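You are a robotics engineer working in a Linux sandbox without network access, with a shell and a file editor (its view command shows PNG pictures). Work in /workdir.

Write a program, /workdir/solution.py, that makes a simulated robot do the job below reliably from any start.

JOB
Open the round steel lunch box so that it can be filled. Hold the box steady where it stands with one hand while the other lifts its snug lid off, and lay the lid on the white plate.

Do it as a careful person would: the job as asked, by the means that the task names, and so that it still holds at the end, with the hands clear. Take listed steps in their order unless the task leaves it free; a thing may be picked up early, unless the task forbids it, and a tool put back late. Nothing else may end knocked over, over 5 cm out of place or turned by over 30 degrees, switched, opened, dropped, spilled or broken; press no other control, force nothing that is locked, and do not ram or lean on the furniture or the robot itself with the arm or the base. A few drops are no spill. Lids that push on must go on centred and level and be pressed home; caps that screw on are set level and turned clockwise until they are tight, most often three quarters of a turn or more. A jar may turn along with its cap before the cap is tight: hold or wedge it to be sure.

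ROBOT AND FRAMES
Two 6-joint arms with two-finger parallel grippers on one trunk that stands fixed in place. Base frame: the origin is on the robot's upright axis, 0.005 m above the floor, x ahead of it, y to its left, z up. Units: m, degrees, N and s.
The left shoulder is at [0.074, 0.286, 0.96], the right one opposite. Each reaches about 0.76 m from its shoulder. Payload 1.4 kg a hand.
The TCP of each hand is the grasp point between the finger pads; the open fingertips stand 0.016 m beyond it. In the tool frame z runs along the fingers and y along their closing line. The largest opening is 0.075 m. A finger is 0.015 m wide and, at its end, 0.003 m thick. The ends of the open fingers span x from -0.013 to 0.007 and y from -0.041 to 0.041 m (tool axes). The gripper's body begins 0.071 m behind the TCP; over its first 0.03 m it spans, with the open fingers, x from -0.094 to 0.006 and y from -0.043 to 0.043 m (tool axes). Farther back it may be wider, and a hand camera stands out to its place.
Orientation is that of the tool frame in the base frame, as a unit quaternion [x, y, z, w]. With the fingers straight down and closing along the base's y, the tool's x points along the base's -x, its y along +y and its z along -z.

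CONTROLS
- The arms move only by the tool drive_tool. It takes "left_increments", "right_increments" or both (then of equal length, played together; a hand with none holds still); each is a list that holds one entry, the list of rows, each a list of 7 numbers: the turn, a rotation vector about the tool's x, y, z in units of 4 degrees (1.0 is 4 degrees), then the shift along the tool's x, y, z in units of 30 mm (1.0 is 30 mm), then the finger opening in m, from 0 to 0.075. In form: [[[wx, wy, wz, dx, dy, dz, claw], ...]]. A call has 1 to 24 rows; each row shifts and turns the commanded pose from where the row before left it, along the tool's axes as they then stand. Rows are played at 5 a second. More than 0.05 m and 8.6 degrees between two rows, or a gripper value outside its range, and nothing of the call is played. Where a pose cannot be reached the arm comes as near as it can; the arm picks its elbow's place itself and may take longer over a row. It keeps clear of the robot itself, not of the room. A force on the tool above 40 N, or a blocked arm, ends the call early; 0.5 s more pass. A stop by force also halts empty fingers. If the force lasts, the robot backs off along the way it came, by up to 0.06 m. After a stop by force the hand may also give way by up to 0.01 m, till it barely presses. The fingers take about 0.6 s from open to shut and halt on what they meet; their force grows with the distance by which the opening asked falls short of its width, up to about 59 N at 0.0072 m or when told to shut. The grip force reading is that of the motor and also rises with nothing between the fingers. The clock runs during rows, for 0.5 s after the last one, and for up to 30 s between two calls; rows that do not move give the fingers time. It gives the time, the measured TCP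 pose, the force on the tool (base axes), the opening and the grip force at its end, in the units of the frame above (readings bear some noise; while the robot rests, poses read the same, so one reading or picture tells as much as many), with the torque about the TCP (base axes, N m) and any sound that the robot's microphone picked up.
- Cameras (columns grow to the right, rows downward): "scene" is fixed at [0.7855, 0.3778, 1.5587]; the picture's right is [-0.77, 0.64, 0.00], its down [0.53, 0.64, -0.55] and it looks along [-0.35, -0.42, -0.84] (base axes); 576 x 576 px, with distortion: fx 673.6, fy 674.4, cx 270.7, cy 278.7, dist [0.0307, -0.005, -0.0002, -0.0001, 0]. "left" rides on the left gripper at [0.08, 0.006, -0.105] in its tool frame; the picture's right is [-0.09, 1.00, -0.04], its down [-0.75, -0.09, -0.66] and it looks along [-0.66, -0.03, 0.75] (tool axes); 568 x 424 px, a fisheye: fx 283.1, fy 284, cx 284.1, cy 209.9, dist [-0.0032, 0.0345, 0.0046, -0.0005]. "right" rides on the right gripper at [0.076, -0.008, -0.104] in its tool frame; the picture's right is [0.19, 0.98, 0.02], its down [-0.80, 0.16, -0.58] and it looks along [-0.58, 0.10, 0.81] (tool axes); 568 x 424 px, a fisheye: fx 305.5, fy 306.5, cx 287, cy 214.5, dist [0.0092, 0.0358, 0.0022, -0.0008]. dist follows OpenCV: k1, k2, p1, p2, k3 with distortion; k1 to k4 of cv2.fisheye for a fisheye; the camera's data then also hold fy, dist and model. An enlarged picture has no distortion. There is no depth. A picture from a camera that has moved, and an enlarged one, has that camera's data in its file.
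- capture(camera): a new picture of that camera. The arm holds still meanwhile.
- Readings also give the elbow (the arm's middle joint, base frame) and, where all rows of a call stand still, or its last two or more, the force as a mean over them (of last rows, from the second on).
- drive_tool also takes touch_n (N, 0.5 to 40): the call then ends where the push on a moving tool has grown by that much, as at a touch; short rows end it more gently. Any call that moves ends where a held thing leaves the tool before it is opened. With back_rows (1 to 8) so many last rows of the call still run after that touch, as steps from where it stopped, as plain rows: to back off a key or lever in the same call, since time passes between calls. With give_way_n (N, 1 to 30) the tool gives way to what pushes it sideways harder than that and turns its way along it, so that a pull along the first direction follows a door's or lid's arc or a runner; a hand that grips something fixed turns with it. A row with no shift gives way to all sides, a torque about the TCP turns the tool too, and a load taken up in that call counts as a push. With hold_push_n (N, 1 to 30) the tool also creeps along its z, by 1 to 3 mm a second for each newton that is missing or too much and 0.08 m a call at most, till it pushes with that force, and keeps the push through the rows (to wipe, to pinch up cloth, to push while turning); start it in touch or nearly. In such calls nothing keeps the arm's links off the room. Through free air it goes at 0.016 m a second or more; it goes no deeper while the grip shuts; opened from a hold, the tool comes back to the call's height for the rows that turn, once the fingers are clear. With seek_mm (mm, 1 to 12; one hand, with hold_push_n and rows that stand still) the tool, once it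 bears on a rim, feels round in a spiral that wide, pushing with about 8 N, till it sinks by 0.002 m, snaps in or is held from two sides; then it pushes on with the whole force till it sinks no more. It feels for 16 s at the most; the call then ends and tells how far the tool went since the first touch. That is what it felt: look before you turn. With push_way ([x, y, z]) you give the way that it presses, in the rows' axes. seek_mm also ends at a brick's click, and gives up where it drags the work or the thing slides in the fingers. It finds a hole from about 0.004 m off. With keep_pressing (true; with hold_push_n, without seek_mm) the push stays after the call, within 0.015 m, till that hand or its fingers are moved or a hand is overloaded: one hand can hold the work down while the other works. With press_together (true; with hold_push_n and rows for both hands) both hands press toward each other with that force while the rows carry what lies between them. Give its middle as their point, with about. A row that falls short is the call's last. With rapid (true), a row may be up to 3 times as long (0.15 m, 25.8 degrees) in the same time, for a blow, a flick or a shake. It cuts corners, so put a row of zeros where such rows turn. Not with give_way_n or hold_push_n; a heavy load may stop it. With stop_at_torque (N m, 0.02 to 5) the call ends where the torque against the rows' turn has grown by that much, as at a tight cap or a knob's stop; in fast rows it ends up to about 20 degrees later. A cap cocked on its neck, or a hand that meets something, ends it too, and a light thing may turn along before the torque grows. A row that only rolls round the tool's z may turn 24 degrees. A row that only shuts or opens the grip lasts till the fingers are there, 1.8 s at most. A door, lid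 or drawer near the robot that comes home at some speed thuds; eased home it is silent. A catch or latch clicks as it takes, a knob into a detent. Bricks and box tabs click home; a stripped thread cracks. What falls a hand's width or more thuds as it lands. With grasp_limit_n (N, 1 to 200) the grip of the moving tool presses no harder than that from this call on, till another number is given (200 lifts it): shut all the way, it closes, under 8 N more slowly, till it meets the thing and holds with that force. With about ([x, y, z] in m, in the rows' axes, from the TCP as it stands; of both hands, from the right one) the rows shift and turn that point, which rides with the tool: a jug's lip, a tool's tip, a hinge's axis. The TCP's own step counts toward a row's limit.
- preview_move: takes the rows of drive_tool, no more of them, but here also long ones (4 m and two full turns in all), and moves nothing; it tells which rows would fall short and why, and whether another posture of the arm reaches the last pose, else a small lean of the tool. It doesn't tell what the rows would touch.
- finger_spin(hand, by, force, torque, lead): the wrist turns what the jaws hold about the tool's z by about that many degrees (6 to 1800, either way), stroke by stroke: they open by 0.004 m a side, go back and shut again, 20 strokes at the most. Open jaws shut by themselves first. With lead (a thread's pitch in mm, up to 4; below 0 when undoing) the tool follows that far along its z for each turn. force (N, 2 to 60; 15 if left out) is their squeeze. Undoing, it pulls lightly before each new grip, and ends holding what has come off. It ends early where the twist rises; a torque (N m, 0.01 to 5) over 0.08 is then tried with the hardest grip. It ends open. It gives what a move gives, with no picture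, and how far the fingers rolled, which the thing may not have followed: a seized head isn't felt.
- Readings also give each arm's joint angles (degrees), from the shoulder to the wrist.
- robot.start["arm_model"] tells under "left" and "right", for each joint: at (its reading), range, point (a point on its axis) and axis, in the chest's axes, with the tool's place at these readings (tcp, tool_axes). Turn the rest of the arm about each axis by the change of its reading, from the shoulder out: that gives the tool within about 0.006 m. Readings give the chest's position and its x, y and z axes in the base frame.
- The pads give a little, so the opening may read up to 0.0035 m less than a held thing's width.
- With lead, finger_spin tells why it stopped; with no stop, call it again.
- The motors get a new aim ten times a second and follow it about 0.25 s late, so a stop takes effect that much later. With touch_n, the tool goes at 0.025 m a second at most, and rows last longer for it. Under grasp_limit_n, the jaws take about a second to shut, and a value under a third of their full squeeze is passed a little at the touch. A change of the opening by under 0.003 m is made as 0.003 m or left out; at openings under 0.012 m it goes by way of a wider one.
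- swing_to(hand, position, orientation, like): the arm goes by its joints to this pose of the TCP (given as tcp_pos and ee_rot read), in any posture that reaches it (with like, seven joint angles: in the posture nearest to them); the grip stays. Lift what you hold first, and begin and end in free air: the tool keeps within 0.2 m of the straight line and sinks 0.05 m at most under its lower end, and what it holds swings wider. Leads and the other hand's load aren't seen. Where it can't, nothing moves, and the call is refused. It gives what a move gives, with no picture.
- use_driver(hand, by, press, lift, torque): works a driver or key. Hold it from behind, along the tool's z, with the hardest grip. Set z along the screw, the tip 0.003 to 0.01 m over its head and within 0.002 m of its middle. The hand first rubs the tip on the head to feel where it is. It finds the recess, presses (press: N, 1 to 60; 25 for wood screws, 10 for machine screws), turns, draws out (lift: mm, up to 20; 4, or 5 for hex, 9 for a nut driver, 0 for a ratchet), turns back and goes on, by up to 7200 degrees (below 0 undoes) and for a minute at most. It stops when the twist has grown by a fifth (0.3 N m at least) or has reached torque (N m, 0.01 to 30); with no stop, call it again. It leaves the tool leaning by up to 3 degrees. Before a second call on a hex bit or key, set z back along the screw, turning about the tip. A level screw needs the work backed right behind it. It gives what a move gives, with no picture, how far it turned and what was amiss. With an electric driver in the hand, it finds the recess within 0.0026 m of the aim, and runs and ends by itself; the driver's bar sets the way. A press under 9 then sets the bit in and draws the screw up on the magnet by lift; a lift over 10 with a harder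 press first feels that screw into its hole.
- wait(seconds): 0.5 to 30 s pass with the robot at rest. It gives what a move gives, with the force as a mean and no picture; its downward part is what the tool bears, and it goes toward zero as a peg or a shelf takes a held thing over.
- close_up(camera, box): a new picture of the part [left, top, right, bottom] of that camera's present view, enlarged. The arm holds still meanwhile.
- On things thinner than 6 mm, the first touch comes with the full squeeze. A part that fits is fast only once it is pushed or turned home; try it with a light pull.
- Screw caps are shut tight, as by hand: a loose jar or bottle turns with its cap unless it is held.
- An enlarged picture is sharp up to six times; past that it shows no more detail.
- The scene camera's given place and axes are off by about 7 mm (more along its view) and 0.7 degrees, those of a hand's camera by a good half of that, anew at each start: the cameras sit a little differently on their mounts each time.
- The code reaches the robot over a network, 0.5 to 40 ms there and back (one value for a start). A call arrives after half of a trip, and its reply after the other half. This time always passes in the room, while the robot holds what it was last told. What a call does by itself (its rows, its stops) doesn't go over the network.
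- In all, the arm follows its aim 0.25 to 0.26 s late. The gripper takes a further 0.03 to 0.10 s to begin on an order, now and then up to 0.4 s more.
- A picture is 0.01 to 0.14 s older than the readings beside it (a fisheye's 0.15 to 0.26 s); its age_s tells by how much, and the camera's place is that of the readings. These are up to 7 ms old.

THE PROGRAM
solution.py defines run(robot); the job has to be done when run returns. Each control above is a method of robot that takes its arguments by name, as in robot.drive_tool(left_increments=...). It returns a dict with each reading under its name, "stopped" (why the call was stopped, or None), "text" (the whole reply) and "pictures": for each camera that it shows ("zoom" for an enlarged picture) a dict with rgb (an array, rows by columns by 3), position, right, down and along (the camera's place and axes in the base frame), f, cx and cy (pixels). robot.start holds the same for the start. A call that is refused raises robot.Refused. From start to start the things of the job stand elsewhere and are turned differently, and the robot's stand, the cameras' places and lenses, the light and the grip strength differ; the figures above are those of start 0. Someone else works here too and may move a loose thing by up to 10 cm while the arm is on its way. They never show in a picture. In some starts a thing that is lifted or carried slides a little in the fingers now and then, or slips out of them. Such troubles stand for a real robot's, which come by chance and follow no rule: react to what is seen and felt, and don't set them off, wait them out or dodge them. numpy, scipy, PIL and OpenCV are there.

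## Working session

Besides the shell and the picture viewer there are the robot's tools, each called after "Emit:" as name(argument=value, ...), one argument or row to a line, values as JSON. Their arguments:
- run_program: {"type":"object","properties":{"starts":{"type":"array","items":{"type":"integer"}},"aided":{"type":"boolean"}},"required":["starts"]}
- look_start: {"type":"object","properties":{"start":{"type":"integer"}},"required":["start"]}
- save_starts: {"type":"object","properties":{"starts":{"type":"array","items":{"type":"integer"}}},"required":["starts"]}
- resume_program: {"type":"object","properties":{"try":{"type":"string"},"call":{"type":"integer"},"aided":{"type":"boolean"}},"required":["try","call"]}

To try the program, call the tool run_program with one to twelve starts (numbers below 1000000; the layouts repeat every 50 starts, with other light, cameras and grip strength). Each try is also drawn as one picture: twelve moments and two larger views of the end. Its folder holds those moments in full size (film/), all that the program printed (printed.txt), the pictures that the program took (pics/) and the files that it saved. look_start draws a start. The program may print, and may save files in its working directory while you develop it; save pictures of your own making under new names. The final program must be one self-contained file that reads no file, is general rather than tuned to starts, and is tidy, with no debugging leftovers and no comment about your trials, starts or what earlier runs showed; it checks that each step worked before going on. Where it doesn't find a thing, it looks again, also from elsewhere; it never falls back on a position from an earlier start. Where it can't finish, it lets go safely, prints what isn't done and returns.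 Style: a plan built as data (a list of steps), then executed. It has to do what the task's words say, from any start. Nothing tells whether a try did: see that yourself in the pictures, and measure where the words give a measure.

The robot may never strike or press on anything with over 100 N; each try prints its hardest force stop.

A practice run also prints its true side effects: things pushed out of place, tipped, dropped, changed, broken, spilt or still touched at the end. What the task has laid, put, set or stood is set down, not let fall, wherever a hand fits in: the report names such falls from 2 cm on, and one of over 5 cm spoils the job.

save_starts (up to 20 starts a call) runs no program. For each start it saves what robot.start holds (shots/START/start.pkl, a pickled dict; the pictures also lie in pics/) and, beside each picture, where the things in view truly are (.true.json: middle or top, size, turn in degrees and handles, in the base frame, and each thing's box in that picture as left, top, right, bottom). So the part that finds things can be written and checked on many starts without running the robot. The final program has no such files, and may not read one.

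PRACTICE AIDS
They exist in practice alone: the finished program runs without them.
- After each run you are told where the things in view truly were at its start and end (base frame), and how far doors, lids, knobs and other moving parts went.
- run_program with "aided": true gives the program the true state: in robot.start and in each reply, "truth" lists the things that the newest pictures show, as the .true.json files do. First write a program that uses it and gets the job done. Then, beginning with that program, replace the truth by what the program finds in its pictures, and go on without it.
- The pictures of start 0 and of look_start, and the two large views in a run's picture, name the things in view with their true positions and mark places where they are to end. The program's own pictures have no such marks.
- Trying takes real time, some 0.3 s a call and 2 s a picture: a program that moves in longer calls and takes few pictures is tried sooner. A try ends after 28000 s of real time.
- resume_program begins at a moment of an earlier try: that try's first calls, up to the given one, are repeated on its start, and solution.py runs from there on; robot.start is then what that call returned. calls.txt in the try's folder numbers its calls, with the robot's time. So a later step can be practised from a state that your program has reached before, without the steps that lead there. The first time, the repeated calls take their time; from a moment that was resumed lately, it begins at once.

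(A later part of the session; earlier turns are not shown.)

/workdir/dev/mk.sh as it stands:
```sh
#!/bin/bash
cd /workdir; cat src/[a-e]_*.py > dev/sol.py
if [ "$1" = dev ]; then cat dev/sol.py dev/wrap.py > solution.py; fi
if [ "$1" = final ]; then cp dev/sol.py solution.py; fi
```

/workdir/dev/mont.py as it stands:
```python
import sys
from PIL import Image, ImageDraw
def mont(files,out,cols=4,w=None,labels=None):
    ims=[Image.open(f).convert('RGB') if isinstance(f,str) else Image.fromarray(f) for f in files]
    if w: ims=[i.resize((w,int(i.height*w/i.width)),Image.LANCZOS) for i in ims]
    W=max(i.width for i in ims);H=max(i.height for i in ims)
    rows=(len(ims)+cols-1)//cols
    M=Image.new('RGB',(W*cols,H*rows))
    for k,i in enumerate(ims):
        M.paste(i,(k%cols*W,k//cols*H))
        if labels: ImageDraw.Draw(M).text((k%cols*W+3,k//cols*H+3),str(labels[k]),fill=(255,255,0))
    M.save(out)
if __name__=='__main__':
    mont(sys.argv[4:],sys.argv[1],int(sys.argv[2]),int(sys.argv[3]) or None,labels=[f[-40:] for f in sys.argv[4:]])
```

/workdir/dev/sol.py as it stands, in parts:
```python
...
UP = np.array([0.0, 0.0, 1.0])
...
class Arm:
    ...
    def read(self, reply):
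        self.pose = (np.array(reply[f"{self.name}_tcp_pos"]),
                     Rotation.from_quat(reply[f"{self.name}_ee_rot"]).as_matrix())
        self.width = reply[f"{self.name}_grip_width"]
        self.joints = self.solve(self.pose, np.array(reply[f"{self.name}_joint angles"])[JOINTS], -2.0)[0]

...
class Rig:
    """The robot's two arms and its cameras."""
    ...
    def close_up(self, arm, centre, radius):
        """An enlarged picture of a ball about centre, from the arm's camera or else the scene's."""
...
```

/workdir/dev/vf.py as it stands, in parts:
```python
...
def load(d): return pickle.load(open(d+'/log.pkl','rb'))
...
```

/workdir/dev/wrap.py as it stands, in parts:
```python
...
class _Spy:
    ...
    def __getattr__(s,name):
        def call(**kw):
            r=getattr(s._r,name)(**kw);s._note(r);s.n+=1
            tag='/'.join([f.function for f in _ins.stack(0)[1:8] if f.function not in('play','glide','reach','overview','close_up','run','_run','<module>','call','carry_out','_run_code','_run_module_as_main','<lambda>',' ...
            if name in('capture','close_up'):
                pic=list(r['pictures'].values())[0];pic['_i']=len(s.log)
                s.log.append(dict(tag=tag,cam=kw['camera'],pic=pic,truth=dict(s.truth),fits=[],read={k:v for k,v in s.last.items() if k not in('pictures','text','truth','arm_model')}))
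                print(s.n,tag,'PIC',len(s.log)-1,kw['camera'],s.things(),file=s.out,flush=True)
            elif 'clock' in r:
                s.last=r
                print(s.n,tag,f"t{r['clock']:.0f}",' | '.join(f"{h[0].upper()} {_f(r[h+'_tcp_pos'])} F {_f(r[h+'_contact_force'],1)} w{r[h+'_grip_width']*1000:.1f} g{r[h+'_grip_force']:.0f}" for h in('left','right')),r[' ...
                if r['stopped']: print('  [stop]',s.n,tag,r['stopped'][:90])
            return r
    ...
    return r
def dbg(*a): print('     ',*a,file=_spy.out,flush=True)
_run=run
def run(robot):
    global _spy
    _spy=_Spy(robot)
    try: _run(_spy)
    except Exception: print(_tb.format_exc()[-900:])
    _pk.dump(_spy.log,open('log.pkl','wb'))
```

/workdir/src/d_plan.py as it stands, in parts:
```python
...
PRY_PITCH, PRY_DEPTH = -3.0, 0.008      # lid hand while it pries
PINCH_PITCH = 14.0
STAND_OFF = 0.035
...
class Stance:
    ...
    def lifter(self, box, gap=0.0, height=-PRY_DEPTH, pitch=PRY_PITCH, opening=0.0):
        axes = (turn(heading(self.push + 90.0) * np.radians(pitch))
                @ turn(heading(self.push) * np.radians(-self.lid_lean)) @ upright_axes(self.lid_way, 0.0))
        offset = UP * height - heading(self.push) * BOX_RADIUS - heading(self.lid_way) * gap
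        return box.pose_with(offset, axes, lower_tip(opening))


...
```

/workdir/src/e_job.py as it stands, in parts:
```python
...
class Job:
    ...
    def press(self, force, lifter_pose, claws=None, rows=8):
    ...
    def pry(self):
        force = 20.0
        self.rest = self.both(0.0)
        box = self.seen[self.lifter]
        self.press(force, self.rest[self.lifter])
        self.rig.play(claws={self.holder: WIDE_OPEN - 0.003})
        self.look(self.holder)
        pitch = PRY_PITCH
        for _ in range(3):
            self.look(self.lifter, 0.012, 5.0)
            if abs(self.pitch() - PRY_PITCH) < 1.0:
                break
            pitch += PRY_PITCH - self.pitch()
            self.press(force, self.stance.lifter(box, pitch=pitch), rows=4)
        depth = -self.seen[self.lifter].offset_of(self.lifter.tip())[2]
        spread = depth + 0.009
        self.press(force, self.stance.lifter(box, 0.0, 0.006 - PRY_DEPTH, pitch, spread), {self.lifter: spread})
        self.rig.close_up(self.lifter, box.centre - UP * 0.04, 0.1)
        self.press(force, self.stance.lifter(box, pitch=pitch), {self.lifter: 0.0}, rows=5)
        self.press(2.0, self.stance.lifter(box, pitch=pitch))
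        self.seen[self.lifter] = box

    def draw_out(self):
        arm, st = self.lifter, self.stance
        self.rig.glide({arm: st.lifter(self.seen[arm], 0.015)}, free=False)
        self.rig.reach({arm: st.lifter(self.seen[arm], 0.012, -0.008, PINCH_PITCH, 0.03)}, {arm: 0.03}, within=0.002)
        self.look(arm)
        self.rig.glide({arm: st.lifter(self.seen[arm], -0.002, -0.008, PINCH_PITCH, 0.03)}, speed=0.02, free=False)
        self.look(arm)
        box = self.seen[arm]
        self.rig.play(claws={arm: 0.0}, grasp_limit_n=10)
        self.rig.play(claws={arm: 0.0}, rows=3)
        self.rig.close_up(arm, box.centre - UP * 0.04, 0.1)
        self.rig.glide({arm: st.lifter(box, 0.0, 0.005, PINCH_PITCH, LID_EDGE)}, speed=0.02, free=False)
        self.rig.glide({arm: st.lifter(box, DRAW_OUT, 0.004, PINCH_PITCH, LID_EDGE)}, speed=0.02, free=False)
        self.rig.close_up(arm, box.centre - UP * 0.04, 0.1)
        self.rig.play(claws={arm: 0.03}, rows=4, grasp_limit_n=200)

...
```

```bash
cd /workdir && grep -v "fit box" runs/015_start0/trace.txt | cut -c1-170; python3 dev/vf.py 5 384 15:pry,draw,grip,lay_down#1,lay_down#3,survey
```

```text
1 survey PIC 0 scene box 601,-83,790 y-58 t0 lid 601,-83,848 y-58 t0
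2 survey PIC 1 scene box 601,-83,790 y-58 t0 lid 601,-83,848 y-58 t0
     fit plate_outline 578,117,767 moved 2,1,3 tilt [0. 0.] score 0.76
      Stance(push=np.float64(-95.0), lid_way=np.float64(-75.0), lid_lean=0.0, hold_way=np.float64(85.0))
3 hover t7 L 596,29,940 F -2,-0,0 w0.0 g45 | R 594,-194,931 F -1,0,1 w0.0 g45 
4 hover t8 L 596,29,940 F -1,0,2 w0.0 g45 | R 594,-194,931 F -1,1,1 w0.0 g45 
5 hover PIC 2 left box 601,-83,790 y-58 t0 lid 601,-83,848 y-58 t0
      cal -1,4,-1 0.60187757
6 hover PIC 3 right box 601,-83,790 y-58 t0 lid 601,-83,848 y-58 t0
      cal 3,5,2 0.46869785
7 hover/look PIC 4 left box 601,-83,790 y-58 t0 lid 601,-83,848 y-58 t0
      look left score 0.44 tip r 91.6 z 99.7 a -88 pitch 9.3
8 close_in t12 L 603,29,828 F -10,0,7 w0.0 g46 | R 598,-165,833 F -1,0,1 w75.1 g0 
9 close_in/look PIC 5 right box 601,-83,790 y-58 t0 lid 601,-83,848 y-58 t0
      look right score 0.61 tip r 71.2 z -11.9 a 89 pitch -2.9
10 close_in/look PIC 6 left box 601,-83,790 y-58 t0 lid 601,-83,848 y-58 t0
      look left score 0.51 tip r 91.2 z -6.6 a -91 pitch -3.7
11 close_in t14 L 604,2,826 F -13,4,7 w0.0 g45 | R 594,-144,830 F 0,-0,-1 w75.1 g0 
12 close_in/look PIC 7 right box 601,-83,790 y-58 t0 lid 601,-83,848 y-58 t0
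      look right score 0.49 tip r 49.4 z -15.2 a 83 pitch -3.1
13 close_in/look PIC 8 left box 601,-83,790 y-58 t0 lid 601,-83,848 y-58 t0
      look left score 0.58 tip r 67.0 z -9.6 a -93 pitch -3.2
14 close_in t16 L 605,-9,827 F -8,2,4 w0.0 g46 | R 597,-135,831 F 8,-2,-2 w75.1 g0 
15 pry/press t18 L 599,-18,828 F 2,18,-0 w0.0 g45 | R 594,-126,832 F -13,-12,-0 w75.1 g0 
16 pry t19 L 599,-18,828 F 5,16,-1 w0.0 g45 | R 594,-126,833 F -5,-16,0 w74.7 g22 
17 pry/look PIC 9 right box 600,-84,790 y-58 t0 lid 600,-84,848 y-58 t0
      look right score 0.40 tip r 37.2 z -15.2 a 84 pitch -3.3
18 pry/look PIC 10 left box 600,-84,790 y-58 t0 lid 600,-84,848 y-58 t0
      look left score 0.55 tip r 54.4 z -8.8 a -95 pitch -2.7
19 pry/press t22 L 598,-18,832 F 9,16,-6 w17.6 g0 | R 595,-127,832 F -2,-16,-1 w73.8 g16 
20 pry PIC 11 left box 601,-84,790 y-58 t0 lid 601,-84,851 y-58 t3
21 pry/press t23 L 598,-19,822 F -7,20,3 w0.0 g45 | R 596,-127,832 F -1,-17,-1 w73.6 g16 
22 pry/press t26 L 602,-13,823 F 0,0,1 w0.0 g46 | R 598,-137,830 F 1,-0,0 w70.9 g0 stopped in row 8 (right hand): the held thing left the tool; the commanded pose is now 
23 draw_out t27 L 599,2,827 F 10,-2,-6 w0.0 g45 | R 598,-137,830 F 1,-1,0 w70.9 g0 
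24 draw_out t28 L 598,-5,840 F 5,-2,-3 w29.9 g0 | R 598,-137,830 F 1,-0,1 w70.9 g0 
25 draw_out t29 L 599,-4,846 F -5,1,-0 w29.9 g0 | R 598,-137,830 F 2,0,-1 w70.9 g0 
26 draw_out t30 L 601,-5,849 F 0,0,0 w29.9 g0 | R 598,-137,830 F 1,-0,0 w70.9 g0 
27 draw_out t32 L 601,-4,849 F -5,2,2 w29.9 g0 | R 598,-137,830 F 1,0,0 w70.9 g0 
28 draw_out/look PIC 12 left box 602,-84,790 y-58 t0 lid 602,-85,849 y-58 t0
      look left score 0.44 tip r 60.4 z 4.7 a -91 pitch 16.0
29 draw_out t33 L 606,-14,852 F -7,2,2 w29.9 g0 | R 598,-137,830 F 1,0,-0 w70.9 g0 
30 draw_out/look PIC 13 left box 602,-84,790 y-58 t0 lid 602,-85,849 y-58 t0
      look left score 0.45 tip r 51.5 z 7.1 a -98 pitch 13.8
31 draw_out t35 L 607,-15,852 F -4,2,2 w10.3 g13 | R 598,-137,830 F 1,-0,0 w70.9 g0 
32 draw_out t36 L 607,-15,852 F -4,2,1 w10.3 g14 | R 598,-137,830 F 1,-0,0 w70.9 g0 
33 draw_out PIC 14 left box 603,-85,790 y-59 t0 lid 603,-85,850 y-59 t1
34 draw_out t38 L 605,-11,856 F 10,-4,-5 w10.1 g12 | R 598,-137,830 F 1,-1,0 w70.9 g0 
35 draw_out t40 L 598,7,851 F -1,-0,-0 w0.0 g0 | R 598,-138,830 F 0,0,0 w70.9 g0 stopped in row 6 (left hand): the held thing left the tool; the commanded pose is now the
36 draw_out PIC 15 left box 603,-85,790 y-59 t0 lid 600,-83,847 y-57 t0
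37 draw_out t41 L 598,6,852 F -0,0,0 w30.1 g0 | R 598,-138,830 F 0,-1,1 w70.9 g0 
38 grip_lid t43 L 602,3,850 F -11,1,6 w30.1 g0 | R 598,-138,830 F 0,0,0 w70.9 g0 
39 grip_lid t44 L 606,-4,848 F -1,2,0 w30.1 g0 | R 598,-138,830 F 1,-0,-0 w70.9 g0 
40 grip_lid t46 L 604,-7,847 F 9,-2,-6 w30.1 g0 | R 598,-138,830 F 1,0,-0 w70.9 g0 
41 grip_lid PIC 16 left box 603,-85,790 y-59 t0 lid 600,-83,847 y-57 t0
42 grip_lid t48 L 604,-7,847 F 3,-1,-3 w0.0 g46 | R 598,-138,830 F -0,-0,1 w70.9 g0 
43 lift_off t50 L 601,-5,891 F 11,-3,-7 w0.0 g45 | R 598,-138,829 F 4,-2,0 w64.1 g0 
44 lift_off PIC 17 left box 603,-82,790 y-58 t0 lid 601,-80,847 y-56 t0
     fit lid_outline 594,-65,881 moved 2,-6,-3 tilt [ 0.5 -7.5] score 0.29
45 lift_off t52 L 600,-5,891 F 6,-2,-3 w0.0 g45 | R 591,-165,832 F -8,2,1 w75.1 g0 
46 lift_off t53 L 600,-5,891 F 6,-1,-3 w0.0 g45 | R 598,-199,926 F -4,0,2 w75.1 g0 
47 lay_down t56 L 544,166,902 F 3,-1,-2 w0.0 g46 | R 597,-199,925 F -4,1,1 w75.1 g0 
48 lay_down PIC 18 left box 603,-82,790 y-58 t0 lid 601,-80,847 y-56 t0
     fit plate_outline 577,123,751 moved 3,-2,-9 tilt [ 2.5 -2.4] score 0.70
49 lay_down t59 L 554,161,818 F -3,1,3 w0.0 g45 | R 597,-199,925 F -4,0,1 w75.1 g0 
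50 lay_down PIC 19 left box 603,-82,790 y-58 t0 lid 601,-80,847 y-56 t0
     fit plate_outline 573,117,751 moved -4,-6,-0 tilt [ 2.5 -1.9] score 0.69
51 lay_down t61 L 552,157,784 F -2,0,3 w0.0 g45 | R 597,-199,925 F -3,1,2 w75.1 g0 
52 lay_down PIC 20 left box 603,-82,790 y-58 t0 lid 601,-80,847 y-56 t0
53 lay_down t63 L 557,153,773 F -4,1,-1 w50.0 g0 | R 597,-199,925 F -2,-0,0 w75.1 g0 
54 lay_down PIC 21 left box 603,-82,790 y-58 t0 lid 601,-80,847 y-56 t0
55 lay_down t65 L 539,168,774 F 4,-2,-2 w50.0 g0 | R 597,-199,925 F -4,0,2 w75.1 g0 
56 lay_down PIC 22 left box 603,-82,790 y-58 t0 lid 601,-80,847 y-56 t0
57 lay_down t68 L 504,184,856 F 4,0,-1 w50.0 g0 | R 597,-199,925 F -3,1,1 w75.1 g0 
58 lay_down PIC 23 left box 603,-82,790 y-58 t0 lid 601,-80,847 y-56 t0
59 lay_down PIC 24 scene box 603,-82,790 y-58 t0 lid 601,-80,847 y-56 t0
```

View /workdir/dev/m1.png

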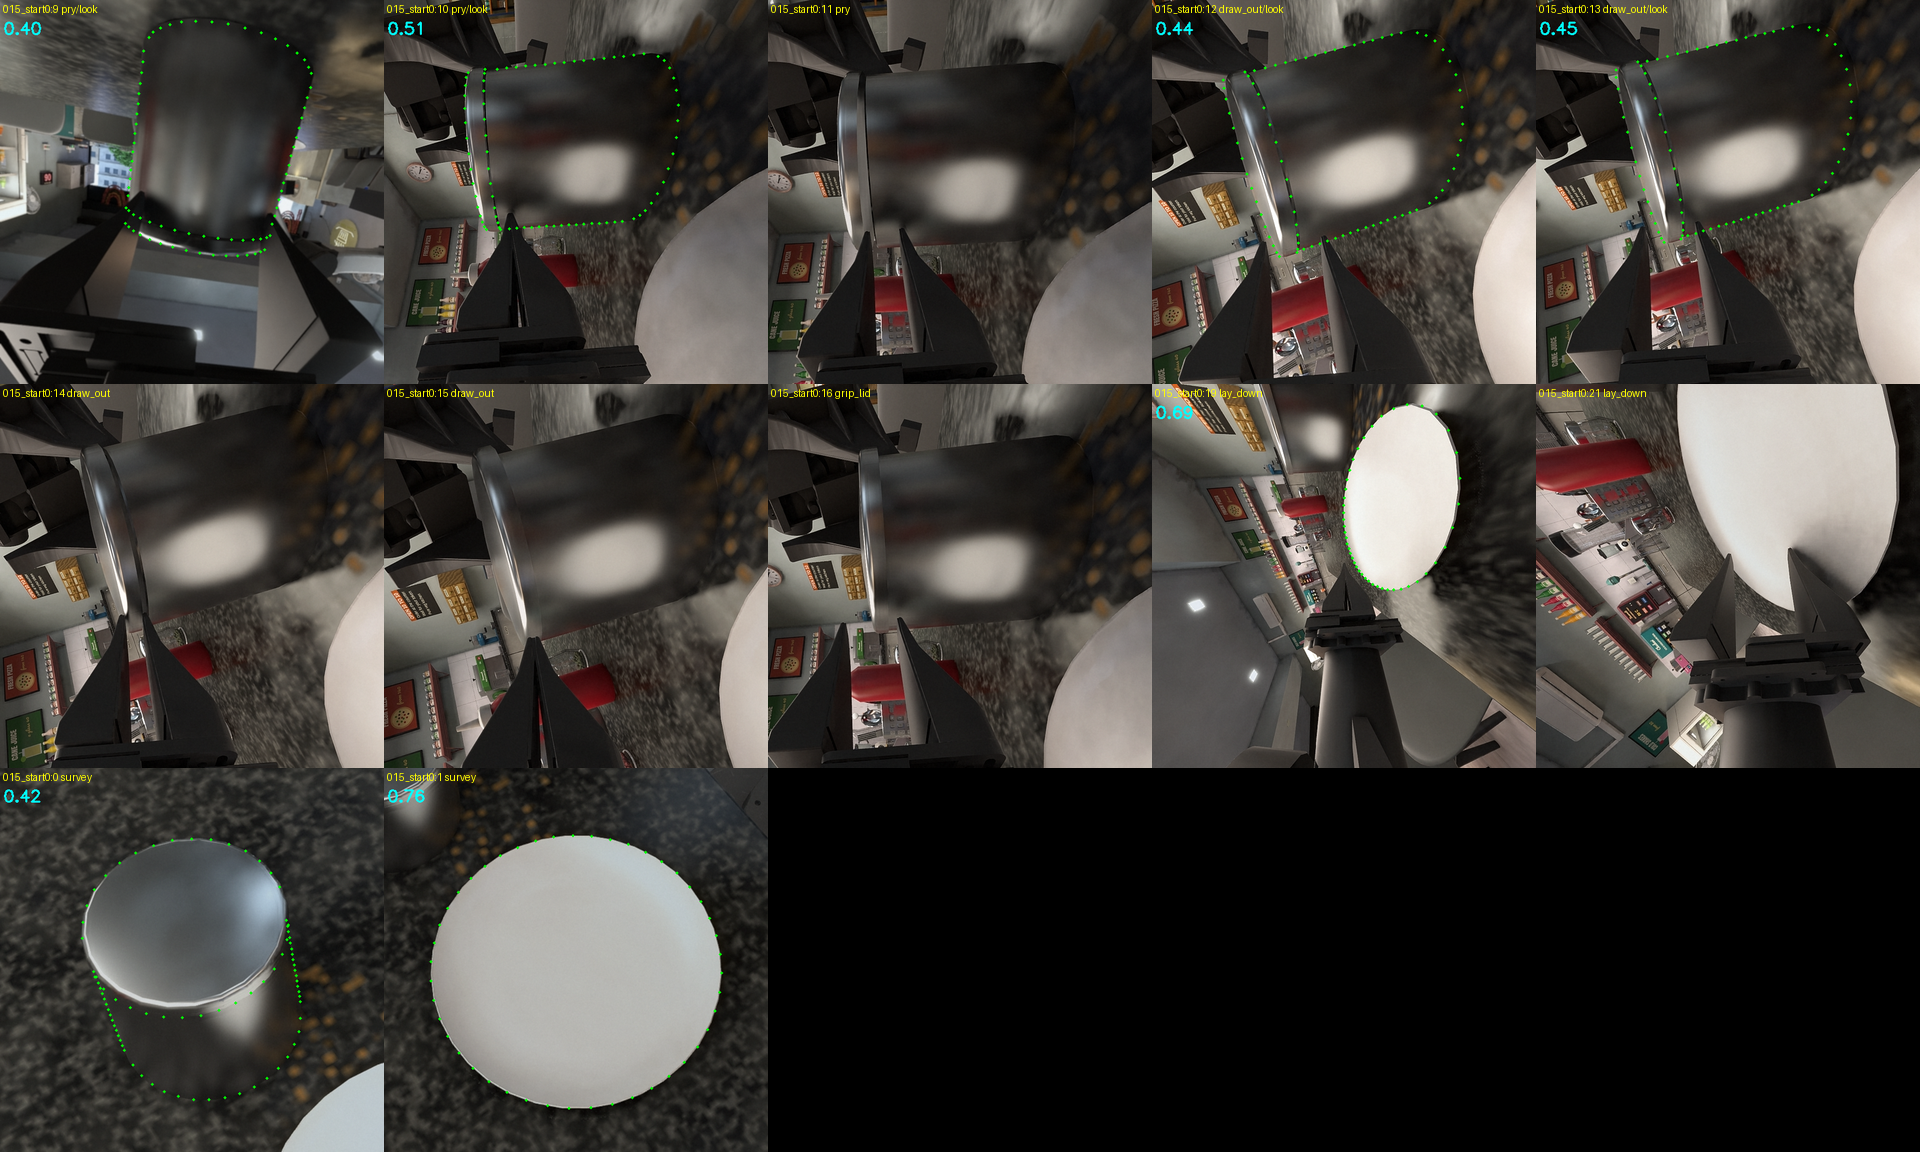

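```bash
cd /workdir && cut -c1-10,100-200 runs/011_start0/printed.txt | head -20; python3 - <<'E'
s=open('dev/wrap.py').read()
s=s.replace("def dbg(*a)","""_play=Rig.play;_J=[]
def _pl(self,aims=None,claws=None,*a,**k):
    q0={arm:arm.joints.copy() for arm in (aims or {})}
    r=_play(self,aims,claws,*a,**k)
    for arm in q0: _J.append((_spy.n,arm.name,q0[arm],np.array(aims[arm]),arm.joints.copy(),r))
    return r
Rig.play=_pl
def dbg(*a)""").replace("_pk.dump(_spy.log,open('log.pkl','wb'))","_pk.dump(_spy.log,open('log.pkl','wb'));_pk.dump(_J,open('j.pkl','wb'))")
open('dev/wrap.py','w').write(s)
s=open('src/e_job.py').read()
s=s.replace('''        self.press(force, self.stance.lifter(box, pitch=pitch), {self.lifter: 0.0}, rows=5)
''','''        self.press(force, self.stance.lifter(box, 0.0, 0.006 - PRY_DEPTH, pitch + 3, spread + 0.009), {self.lifter: spread + 0.009}, rows=5)
        self.rig.close_up(self.lifter, box.centre - UP * 0.04, 0.1)
        self.press(force, self.stance.lifter(box, pitch=pitch), {self.lifter: 0.0}, rows=5)
''')
s=s.replace("grasp_limit_n=10","grasp_limit_n=25")
open('src/e_job.py','w').write(s)
E
sed -i 's/PINCH_PITCH = 14.0/PINCH_PITCH = 22.0/' src/d_plan.py; bash dev/mk.sh dev
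cat > dev/tr.sh <<'E'
#!/bin/bash
# tr.sh RUN PATTERN
for d in $(ls -d /workdir/runs/$(printf %03d ${1%s*})_start$( [[ $1 == *s* ]] && echo ${1#*s} || echo '*') | sort -V); do echo "== ${d##*/}"; awk -v p="$2" '/^[0-9]/{on=($2~p)} on' $d/trace.txt | grep -v "fit box" | sed -E 's/stopped in row/STOP/; s/; the commanded.*//' | ( [ "$3" = L ] && sed -E 's/\| R [^S]*//' || cat ) | cut -c1-150; done
E
chmod +x dev/tr.sh
```

```text
P18     L  75.1 g 0 | box 600,-84,790 y-58 t0 lid 600,-84,848 y-58 t0
open    L  75.1 g 0 | box 602,-85,790 y-63 t0 lid 601,-78,855 y-55 t9
relax   L 0 | box 603,-84,790 y-63 t0 lid 602,-78,848 y-55 t1
in      L  | box 603,-85,790 y-64 t0 lid 601,-76,847 y-54 t0
shut    L  0 | box 605,-88,790 y-68 t0 lid 603,-84,859 y-58 t16
up      L g 0 | box 605,-87,790 y-68 t0 lid 603,-84,859 y-58 t17
out     L 0 | box 604,-89,790 y-69 t0 lid 595,-66,856 y-57 t20
level   L 0 | box 604,-89,790 y-69 t0 lid 594,-64,847 y-59 t0
deep    L 0 | box 604,-89,790 y-69 t0 lid 594,-64,847 y-59 t0
shut    L 0 | box 604,-89,790 y-69 t0 lid 596,-66,850 y-60 t4
up      L .1 g 0 | box 604,-89,790 y-69 t0 lid 593,-66,893 y-60 t5
```

Emit:
run_program(
  starts=[0,7,22],
  aided=true,
)

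```text
start 0: the program ran to its end; ended at 74 s after 62 calls; force stops 0; side effects: none; picture: runs/016_start0/film.png
truly, at the start (base frame, m): steel lunch box middle [0.601, -0.083, 0.79], turned -58.0 degrees; snack plate middle [0.572, 0.115, 0.749], turned -5.0 degrees; lunch box lid middle [0.601, -0.083, 0.848], turned -58.0 degrees
truly, at the end (base frame, m): steel lunch box middle [0.604, -0.083, 0.79], turned -61.0 degrees; snack plate middle [0.571, 0.116, 0.749], turned -4.0 degrees; lunch box lid middle [0.603, -0.086, 0.847], turned -65.0 degrees; nozzle cap middle [0.832, -0.095, 0.927], turned 19.0 degrees; ketchup bottle middle [0.832, -0.095, 0.82], turned 19.0 degrees; jar cap middle [0.875, -0.168, 0.813], turned 170.0 degrees; oregano jar middle [0.875, -0.168, 0.771], turned 170.0 degrees; spoon middle [0.943, -0.104, 0.823], turned -134.0 degrees; jar cap middle [0.893, 0.005, 0.813], turned 48.0 degrees; chilli flakes jar middle [0.893, 0.005, 0.771], turned 48.0 degrees; fork middle [0.954, -0.057, 0.824], turned 106.0 degrees; cutlery holder middle [0.962, -0.084, 0.797], turned -34.0 degrees; spoon middle [0.988, -0.091, 0.823], turned -14.0 degrees
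  [stop] 27 press/_pl stopped in row 8 (right hand): the held thing left the tool; the commanded pose is now the

start 7: the program ran to its end; ended at 75 s after 64 calls; force stops 0; side effects: none; picture: runs/016_start7/film.png
truly, at the start (base frame, m): steel lunch box middle [0.533, 0.045, 0.804], turned 81.0 degrees; snack plate middle [0.491, 0.248, 0.763], turned 5.0 degrees; lunch box lid middle [0.533, 0.045, 0.862], turned 81.0 degrees
truly, at the end (base frame, m): steel lunch box middle [0.535, 0.058, 0.804], turned 75.0 degrees; snack plate middle [0.491, 0.248, 0.763], turned 5.0 degrees; lunch box lid middle [0.503, 0.242, 0.765], turned 111.0 degrees; nozzle cap middle [0.747, 0.087, 0.941], turned 36.0 degrees; ketchup bottle middle [0.747, 0.087, 0.834], turned 36.0 degrees; jar cap middle [0.831, 0.061, 0.827], turned 150.0 degrees; oregano jar middle [0.831, 0.061, 0.785], turned 150.0 degrees; jar cap middle [0.811, 0.196, 0.827], turned 25.0 degrees; spoon middle [0.9, 0.108, 0.838], turned -95.0 degrees; chilli flakes jar middle [0.811, 0.196, 0.785], turned 25.0 degrees; fork middle [0.88, 0.151, 0.838], turned 144.0 degrees; cutlery holder middle [0.903, 0.135, 0.811], turned 5.0 degrees

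start 22: the program ran to its end; ended at 77 s after 63 calls; force stops 0; side effects: none; picture: runs/016_start22/film.png
truly, at the start (base frame, m): steel lunch box middle [0.688, -0.039, 0.791], turned 80.0 degrees; snack plate middle [0.506, 0.218, 0.75], turned 4.0 degrees; lunch box lid middle [0.688, -0.039, 0.849], turned 80.0 degrees; nozzle cap middle [0.726, 0.071, 0.928], turned -60.0 degrees
truly, at the end (base frame, m): steel lunch box middle [0.691, -0.011, 0.791], turned 63.0 degrees; snack plate middle [0.506, 0.218, 0.75], turned 4.0 degrees; lunch box lid middle [0.693, -0.012, 0.845], turned -49.0 degrees; nozzle cap middle [0.725, 0.074, 0.928], turned -62.0 degrees; ketchup bottle middle [0.725, 0.074, 0.821], turned -62.0 degrees; jar cap middle [0.813, 0.026, 0.814], turned -178.0 degrees; oregano jar middle [0.813, 0.026, 0.772], turned -178.0 degrees; spoon middle [0.922, 0.056, 0.825], turned -85.0 degrees; fork middle [0.894, 0.096, 0.825], turned 154.0 degrees; jar cap middle [0.837, 0.156, 0.814], turned 125.0 degrees; cutlery holder middle [0.92, 0.084, 0.798], turned 15.0 degrees; chilli flakes jar middle [0.837, 0.156, 0.772], turned 125.0 degrees; spoon middle [0.942, 0.099, 0.825], turned 35.0 degrees
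```

```bash
cd /workdir && sed -i "s/'overview','close_up'/'overview','close_up','_pl'/" dev/wrap.py; dev/tr.sh 16 'pry|press|draw|grip' L | sed -E 's/\/_pl//; s/ left / /'; python3 dev/vf.py 6 320 16:pry#-1,draw#1,draw#2,draw#3,grip,lift_off
```

```text
== 016_start0
18 press t21 L 598,-19,828 F -4,18,2 w0.0 g45 
19 pry t22 L 598,-20,828 F 4,16,-1 w0.0 g45 
20 pry/look PIC 9 right box 600,-85,790 y-58 t0 lid 600,-85,848 y-58 t0
      look right score 0.43 tip r 37.2 z -16.0 a 84 pitch -3.4
21 pry/look PIC 10 box 600,-85,790 y-58 t0 lid 600,-85,848 y-58 t0
      look score 0.59 tip r 54.3 z -9.1 a -94 pitch -3.6
22 press t25 L 597,-19,834 F 12,14,-8 w18.2 g0 
23 pry PIC 11 box 600,-85,790 y-58 t0 lid 600,-86,852 y-58 t4
24 press t27 L 597,-20,839 F 6,16,-2 w28.1 g0 
25 pry PIC 12 box 601,-85,790 y-58 t0 lid 601,-87,855 y-57 t9
26 press t29 L 597,-21,829 F -9,19,5 w0.0 g45 
27 press t31 L 602,-14,828 F 0,1,-0 w0.0 g46 STOP 8 (right hand): the held thing the tool
28 draw_out t33 L 601,4,823 F 6,-2,-4 w0.0 g45 
29 draw_out t34 L 600,-7,845 F 3,-0,-3 w30.1 g0 
30 draw_out t36 L 601,-5,847 F 3,-1,-3 w30.1 g0 
31 draw_out/look PIC 13 box 602,-85,790 y-59 t0 lid 602,-86,849 y-59 t0
      look score 0.48 tip r 62.5 z -1.5 a -90 pitch 23.3
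32 draw_out t37 L 604,-20,849 F -11,3,2 w30.1 g0 
33 draw_out/look PIC 14 box 602,-85,790 y-59 t0 lid 602,-86,849 y-59 t0
      look score 0.50 tip r 48.9 z 2.1 a -95 pitch 22.5
34 draw_out t39 L 607,-19,854 F 1,1,1 w0.0 g26 
35 draw_out t41 L 607,-19,854 F 1,1,1 w0.0 g27 
36 draw_out PIC 15 box 604,-87,790 y-60 t0 lid 603,-92,849 y-65 t2
37 draw_out t42 L 603,-15,854 F 1,-2,-3 w0.0 g26 
38 draw_out t44 L 599,3,859 F 5,-3,-2 w0.0 g27 
39 draw_out PIC 16 box 604,-87,790 y-60 t0 lid 603,-91,849 y-65 t2
40 draw_out t46 L 598,3,858 F 5,-2,-2 w30.1 g0 
41 grip_lid t48 L 600,0,843 F -6,1,4 w30.1 g0 
42 grip_lid t49 L 603,-10,848 F -7,1,4 w30.1 g0 
43 grip_lid t51 L 605,-9,848 F -5,1,3 w30.1 g0 
44 grip_lid PIC 17 box 604,-87,790 y-60 t0 lid 603,-90,847 y-65 t0
45 grip_lid t54 L 605,-8,847 F -3,1,2 w0.0 g45 
== 016_start7
18 press t21 L 527,119,843 F 1,17,-1 w0.0 g42 
19 pry t22 L 528,119,843 F 2,18,-1 w0.0 g41 
20 pry/look PIC 9 right box 535,53,804 y78 t0 lid 535,53,862 y78 t0
      look right score 0.42 tip r 49.6 z -15.9 a 90 pitch -2.6
21 pry/look PIC 10 box 535,53,804 y78 t0 lid 535,53,862 y78 t0
      look score 0.51 tip r 49.3 z -6.0 a -90 pitch -2.9
22 press t25 L 528,119,848 F 4,17,-4 w15.3 g0 
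23 pry PIC 11 box 536,52,804 y79 t0 lid 536,52,867 y78 t4
24 press t27 L 529,118,853 F 0,18,0 w25.2 g0 
25 pry PIC 12 box 536,52,804 y78 t0 lid 536,51,870 y76 t10
26 press t29 L 528,118,839 F -6,16,4 w0.0 g42 
27 press t31 L 531,123,839 F -1,2,1 w0.0 g42 
28 draw_out t32 L 527,138,840 F 4,-0,-3 w0.0 g42 
29 draw_out t34 L 527,131,861 F 1,-0,-3 w29.9 g0 
30 draw_out t35 L 528,128,861 F -0,1,-2 w29.9 g0 
31 draw_out/look PIC 13 box 537,53,804 y77 t0 lid 536,53,863 y76 t0
      look score 0.49 tip r 55.9 z -1.7 a -88 pitch 23.4
32 draw_out t37 L 530,120,864 F -3,0,1 w29.9 g0 
33 draw_out/look PIC 14 box 537,53,804 y77 t0 lid 536,53,863 y76 t0
      look score 0.53 tip r 47.8 z 1.9 a -90 pitch 21.8
34 draw_out t38 L 531,120,867 F -2,1,1 w12.6 g23 
35 draw_out t39 L 531,120,867 F -2,-0,1 w12.6 g23 
36 draw_out PIC 15 box 537,53,804 y76 t0 lid 536,53,864 y77 t1
37 draw_out t41 L 532,123,880 F 4,-2,-0 w11.2 g22 
38 draw_out t43 L 526,143,883 F 6,-0,-1 w9.9 g22 
39 draw_out PIC 16 box 536,54,804 y76 t0 lid 530,72,867 y76 t14
40 draw_out t45 L 523,142,882 F -4,-1,-0 w29.9 g0 
41 grip_lid t48 L 527,141,860 F -2,-1,2 w29.9 g0 
42 grip_lid t49 L 529,131,862 F -2,0,-1 w29.9 g0 
43 grip_lid t50 L 532,133,864 F -3,0,3 w29.9 g0 
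44 grip_lid t51 L 531,132,864 F 3,0,-2 w29.9 g0 
45 grip_lid t52 L 531,132,862 F 0,0,0 w29.9 g0 
46 grip_lid PIC 17 box 536,54,804 y76 t0 lid 532,67,861 y74 t0
47 grip_lid t54 L 531,132,862 F 1,0,1 w9.9 g53 
== 016_start22
16 press t22 L 659,16,847 F 2,16,-2 w0.0 g43 
17 pry t23 L 662,19,847 F -6,17,1 w0.0 g42 
18 pry/look PIC 9 right box 692,-36,791 y75 t0 lid 692,-36,849 y75 t0
      look right score 0.42 tip r 45.6 z -16.8 a 76 pitch -3.4
19 pry/look PIC 10 box 692,-36,791 y75 t0 lid 692,-36,849 y75 t0
      look score 0.53 tip r 56.3 z -8.8 a -76 pitch -3.2
20 press t26 L 663,20,855 F 4,14,-4 w17.9 g0 
21 pry PIC 11 box 693,-34,791 y75 t0 lid 693,-35,854 y75 t6
22 press t28 L 664,21,861 F 4,14,-4 w27.6 g0 
23 pry PIC 12 box 692,-33,791 y75 t0 lid 693,-36,858 y74 t11
24 press t29 L 639,-25,884 F -13,11,8 w0.0 g42 
25 press t31 L 654,8,878 F 1,-0,1 w0.0 g42 
26 draw_out t33 L 650,31,866 F 1,-1,1 w0.0 g42 
27 draw_out t35 L 656,25,874 F 6,-1,-4 w30.2 g0 
28 draw_out t36 L 656,27,872 F -2,0,1 w30.2 g0 
29 draw_out t37 L 655,26,872 F 1,-0,3 w30.0 g0 
30 draw_out t38 L 655,26,872 F 2,-0,3 w30.0 g0 
31 draw_out/look PIC 13 box 678,2,791 y67 t0 lid 688,-14,852 y-38 t151
      look score 0.14 tip r 45.3 z 19.3 a -72 pitch 21.5
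32 draw_out t39 L 660,28,871 F -8,2,5 w30.2 g0 
33 draw_out/look PIC 14 box 680,1,791 y67 t0 lid 689,-14,852 y-39 t151
      look score 0.19 tip r 37.9 z 16.7 a -79 pitch 20.5
34 draw_out t42 L 659,30,859 F -3,1,3 w0.0 g32 
35 draw_out t43 L 659,30,859 F -2,0,3 w0.0 g32 
36 draw_out PIC 15 box 680,1,791 y67 t0 lid 689,-14,852 y-39 t151
37 draw_out t44 L 652,42,861 F 9,-2,-3 w0.0 g32 
38 draw_out t46 L 638,57,862 F 5,-2,-2 w0.0 g32 
39 draw_out PIC 16 box 679,2,791 y67 t0 lid 689,-16,845 y-41 t177
40 draw_out t47 L 636,58,858 F 5,-1,-3 w30.0 g0 
41 grip_lid t50 L 642,57,849 F -8,2,7 w30.0 g0 
42 grip_lid t51 L 652,50,849 F -3,2,2 w30.0 g0 
43 grip_lid t52 L 650,48,851 F 4,1,-0 w30.0 g0 
44 grip_lid t54 L 651,48,855 F -6,2,3 w30.0 g0 
45 grip_lid PIC 17 box 691,-11,791 y62 t0 lid 695,-15,845 y-46 t179
46 grip_lid t55 L 651,47,855 F -0,2,-1 w0.0 g43 
```

View /workdir/dev/m1.png

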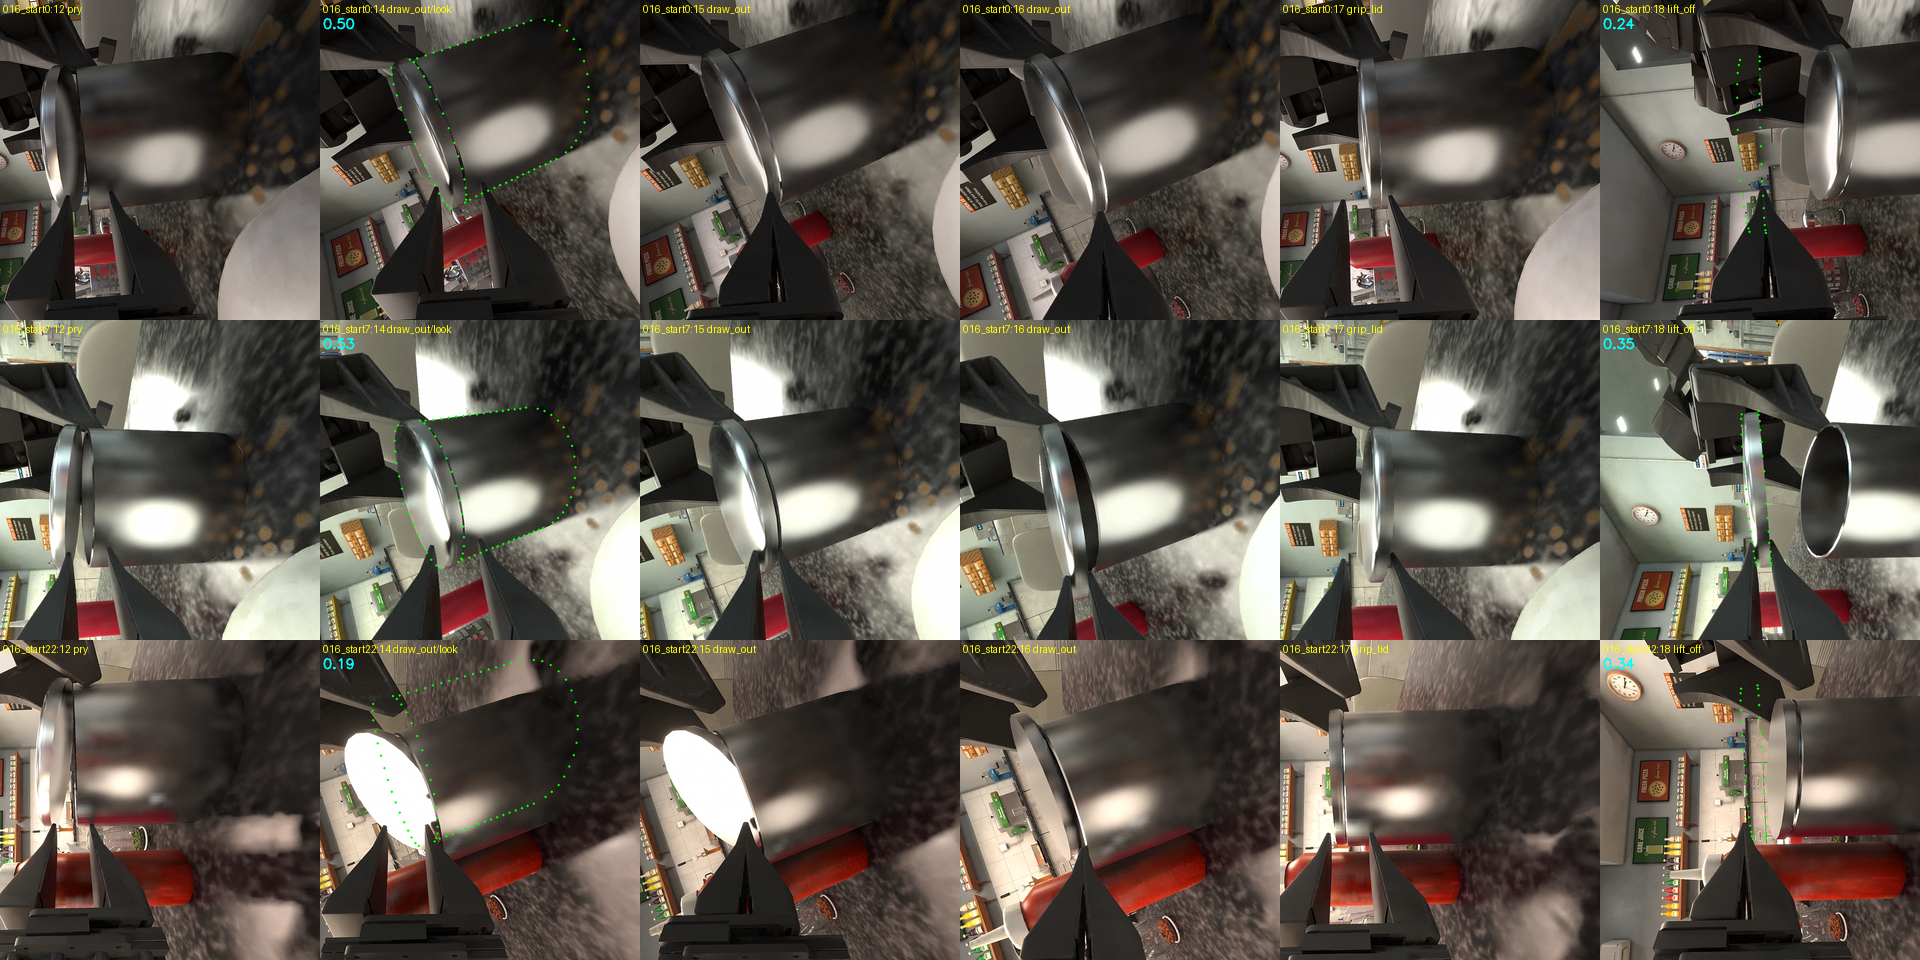

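```bash
cd /workdir && python3 - <<'E'
import pickle,numpy as np
np.set_printoptions(precision=2,suppress=True,linewidth=170,sign=' ',floatmode='fixed')
for s in (0,22):
    J=pickle.load(open(f'runs/016_start{s}/j.pkl','rb'))
    for n,a,q0,aims,q,r in J:
        if a=='left' and not(16<=n<=27) and n<52: print(n,'moved',' '.join(f'{v:6.2f}' for v in q-q0),'| lag',aims[-1]-q)
E
grep -A3 -E "^(8|9|1[0-7]) " runs/016_start7/trace.txt | grep -v fit | cut -c1-150 | head -16
```

```text
3 moved -33.22  41.63 -11.60 -100.16 -62.74  24.84 | lag [-0.19  0.77 -0.35  0.51 -0.41 -0.15]
8 moved  -0.30  28.46 -13.15 -42.11  -2.26  25.98 | lag [-0.16  0.64 -0.16 -0.40 -0.19  0.01]
11 moved   2.56   2.00  -4.66   3.80   2.67  -1.83 | lag [ 0.26  0.81 -0.28  0.03  0.37 -0.16]
28 moved  -1.63  -1.25   4.00  -2.46  -1.07  -0.32 | lag [-0.23 -1.34  0.85 -0.87 -0.12  0.43]
29 moved   2.56 -19.79   5.51  53.72  10.80 -41.83 | lag [ 0.20 -1.35  0.16  0.11  0.42 -0.15]
30 moved  -0.14  -0.40   0.29   0.23   0.06   0.02 | lag [ 0.02 -1.50  0.55 -0.12  0.25 -0.07]
32 moved   1.25   1.93  -3.24  -0.94   0.59   2.36 | lag [ 0.18  0.50 -0.08 -0.17 -0.00  0.39]
37 moved  -0.22  -0.92   1.13   1.30  -0.09  -0.52 | lag [-0.19 -1.42 -0.12  0.10 -0.57 -0.05]
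38 moved  -1.74  -3.08   5.03  -1.31  -1.51  -1.60 | lag [-0.41 -1.11  0.51 -0.57 -0.70 -0.23]
41 moved  -1.15  16.23  -3.43 -47.35  -8.65  37.27 | lag [-0.24  0.79 -0.35 -0.94 -0.31  0.81]
42 moved   1.02   0.59  -2.22   0.81   1.26   0.68 | lag [ 0.01  1.35 -1.37  0.37 -0.06  0.89]
43 moved  -0.23   0.82  -1.35   0.14  -0.39   0.20 | lag [-0.21  1.08 -1.04  0.49 -0.40  0.55]
46 moved   0.12  -9.00   6.93   2.14   0.02  -0.47 | lag [-0.02 -0.95  0.25  0.26 -0.12 -0.12]
50 moved -12.13 -43.01  60.91   6.24  30.40 -12.16 | lag [-0.59 -0.57  0.12  0.42 -0.21 -0.40]
4 moved -21.75  32.60  10.03 -121.65 -34.11  47.32 | lag [-0.23  0.89  0.19 -0.52 -0.50  0.51]
9 moved   1.75  27.83 -13.24 -31.71   1.04  15.39 | lag [ 0.16  0.97 -0.89 -0.11  0.23  0.40]
12 moved   1.52   2.31  -5.86   2.80   1.41   0.20 | lag [ 0.20  1.12 -0.77  0.15  0.32  0.43]
15 moved   0.47   1.61  -3.56   2.21   0.72  -0.00 | lag [ 0.33  0.58 -0.47  1.03  0.25  0.07]
28 moved  -0.13   0.19  -0.01   0.15  -0.09   0.05 | lag [ 0.08  1.21  0.03  2.61 -0.01 -0.35]
29 moved   0.11  -0.04  -0.08   0.32   0.08  -0.06 | lag [ 0.20  1.10  0.17  3.04  0.17 -0.44]
30 moved  -0.05   0.01   0.10  -0.17  -0.04   0.13 | lag [ 0.06  1.32  0.43  3.20 -0.02 -0.42]
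32 moved  -0.55   1.40  -2.49   1.00  -1.57  -0.15 | lag [-0.09  2.14 -0.21  2.00  0.70 -0.41]
37 moved  -0.96  -2.60   4.19  -0.85  -0.58  -0.94 | lag [-0.14 -0.70  0.17 -0.15 -0.03 -0.25]
38 moved  -1.25  -3.05   6.71  -3.94  -1.06  -0.28 | lag [-0.20 -0.76  0.58  0.04 -0.21 -0.46]
41 moved  -1.12  16.02  -5.57 -32.18  -4.46  22.82 | lag [ 0.04  0.89 -1.00 -0.06  0.00  0.30]
42 moved   0.59   0.75  -3.54   3.90   1.01  -0.57 | lag [ 0.53  0.90 -0.92  0.39  0.32 -0.04]
43 moved   0.30   0.06   0.39  -1.29   0.34   0.22 | lag [ 0.56  0.22 -0.09 -0.58 -0.15  0.47]
44 moved   0.03  -0.07  -0.16  -0.65   0.08   0.17 | lag [ 0.36 -0.08 -1.06 -0.45 -0.41  0.48]
47 moved  -0.08  -7.22   4.74   2.93  -0.19   0.04 | lag [ 0.01 -1.16  0.18  1.00 -0.60 -0.23]
51 moved -30.50 -44.93  51.79  26.66 -16.76 -25.62 | lag [-0.05 -0.82 -0.15  1.23 -0.20 -0.62]
8 hover/look PIC 4 left box 533,45,804 y81 t0 lid 533,45,862 y81 t0
--
9 close_in/_pl t12 L 513,155,844 F -2,-1,2 w0.0 g42 | R 529,-38,850 F -6,-2,1 w75.1 g0 
10 close_in/look PIC 5 right box 533,45,804 y81 t0 lid 533,45,862 y81 t0
--
11 close_in/look PIC 6 left box 533,45,804 y81 t0 lid 533,45,862 y81 t0
--
12 close_in/_pl t15 L 527,131,841 F -3,0,4 w0.0 g41 | R 527,-9,857 F -3,-1,-1 w75.1 g0 
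13 close_in/_pl t16 L 523,133,839 F -3,-1,0 w0.0 g41 | R 529,-11,860 F -4,-1,-0 w75.1 g0 
14 close_in/_pl t17 L 526,133,842 F -5,0,4 w0.0 g42 | R 529,-11,860 F -4,-1,-0 w75.1 g0 
15 close_in/look PIC 7 right box 533,46,804 y81 t0 lid 533,46,862 y81 t0
      look right score 0.46 tip r 52.3 z -17.1 a 90 pitch -2.7
16 close_in/look PIC 8 left box 533,46,804 y81 t0 lid 533,46,862 y81 t0
      look left score 0.46 tip r 63.9 z -6.4 a -87 pitch -2.8
17 close_in/_pl t19 L 530,126,843 F -3,-1,2 w0.0 g41 | R 528,-2,860 F -6,-2,1 w75.1 g0 
18 press/_pl t21 L 527,119,843 F 1,17,-1 w0.0 g42 | R 527,6,863 F 0,-16,-2 w75.1 g0 
```

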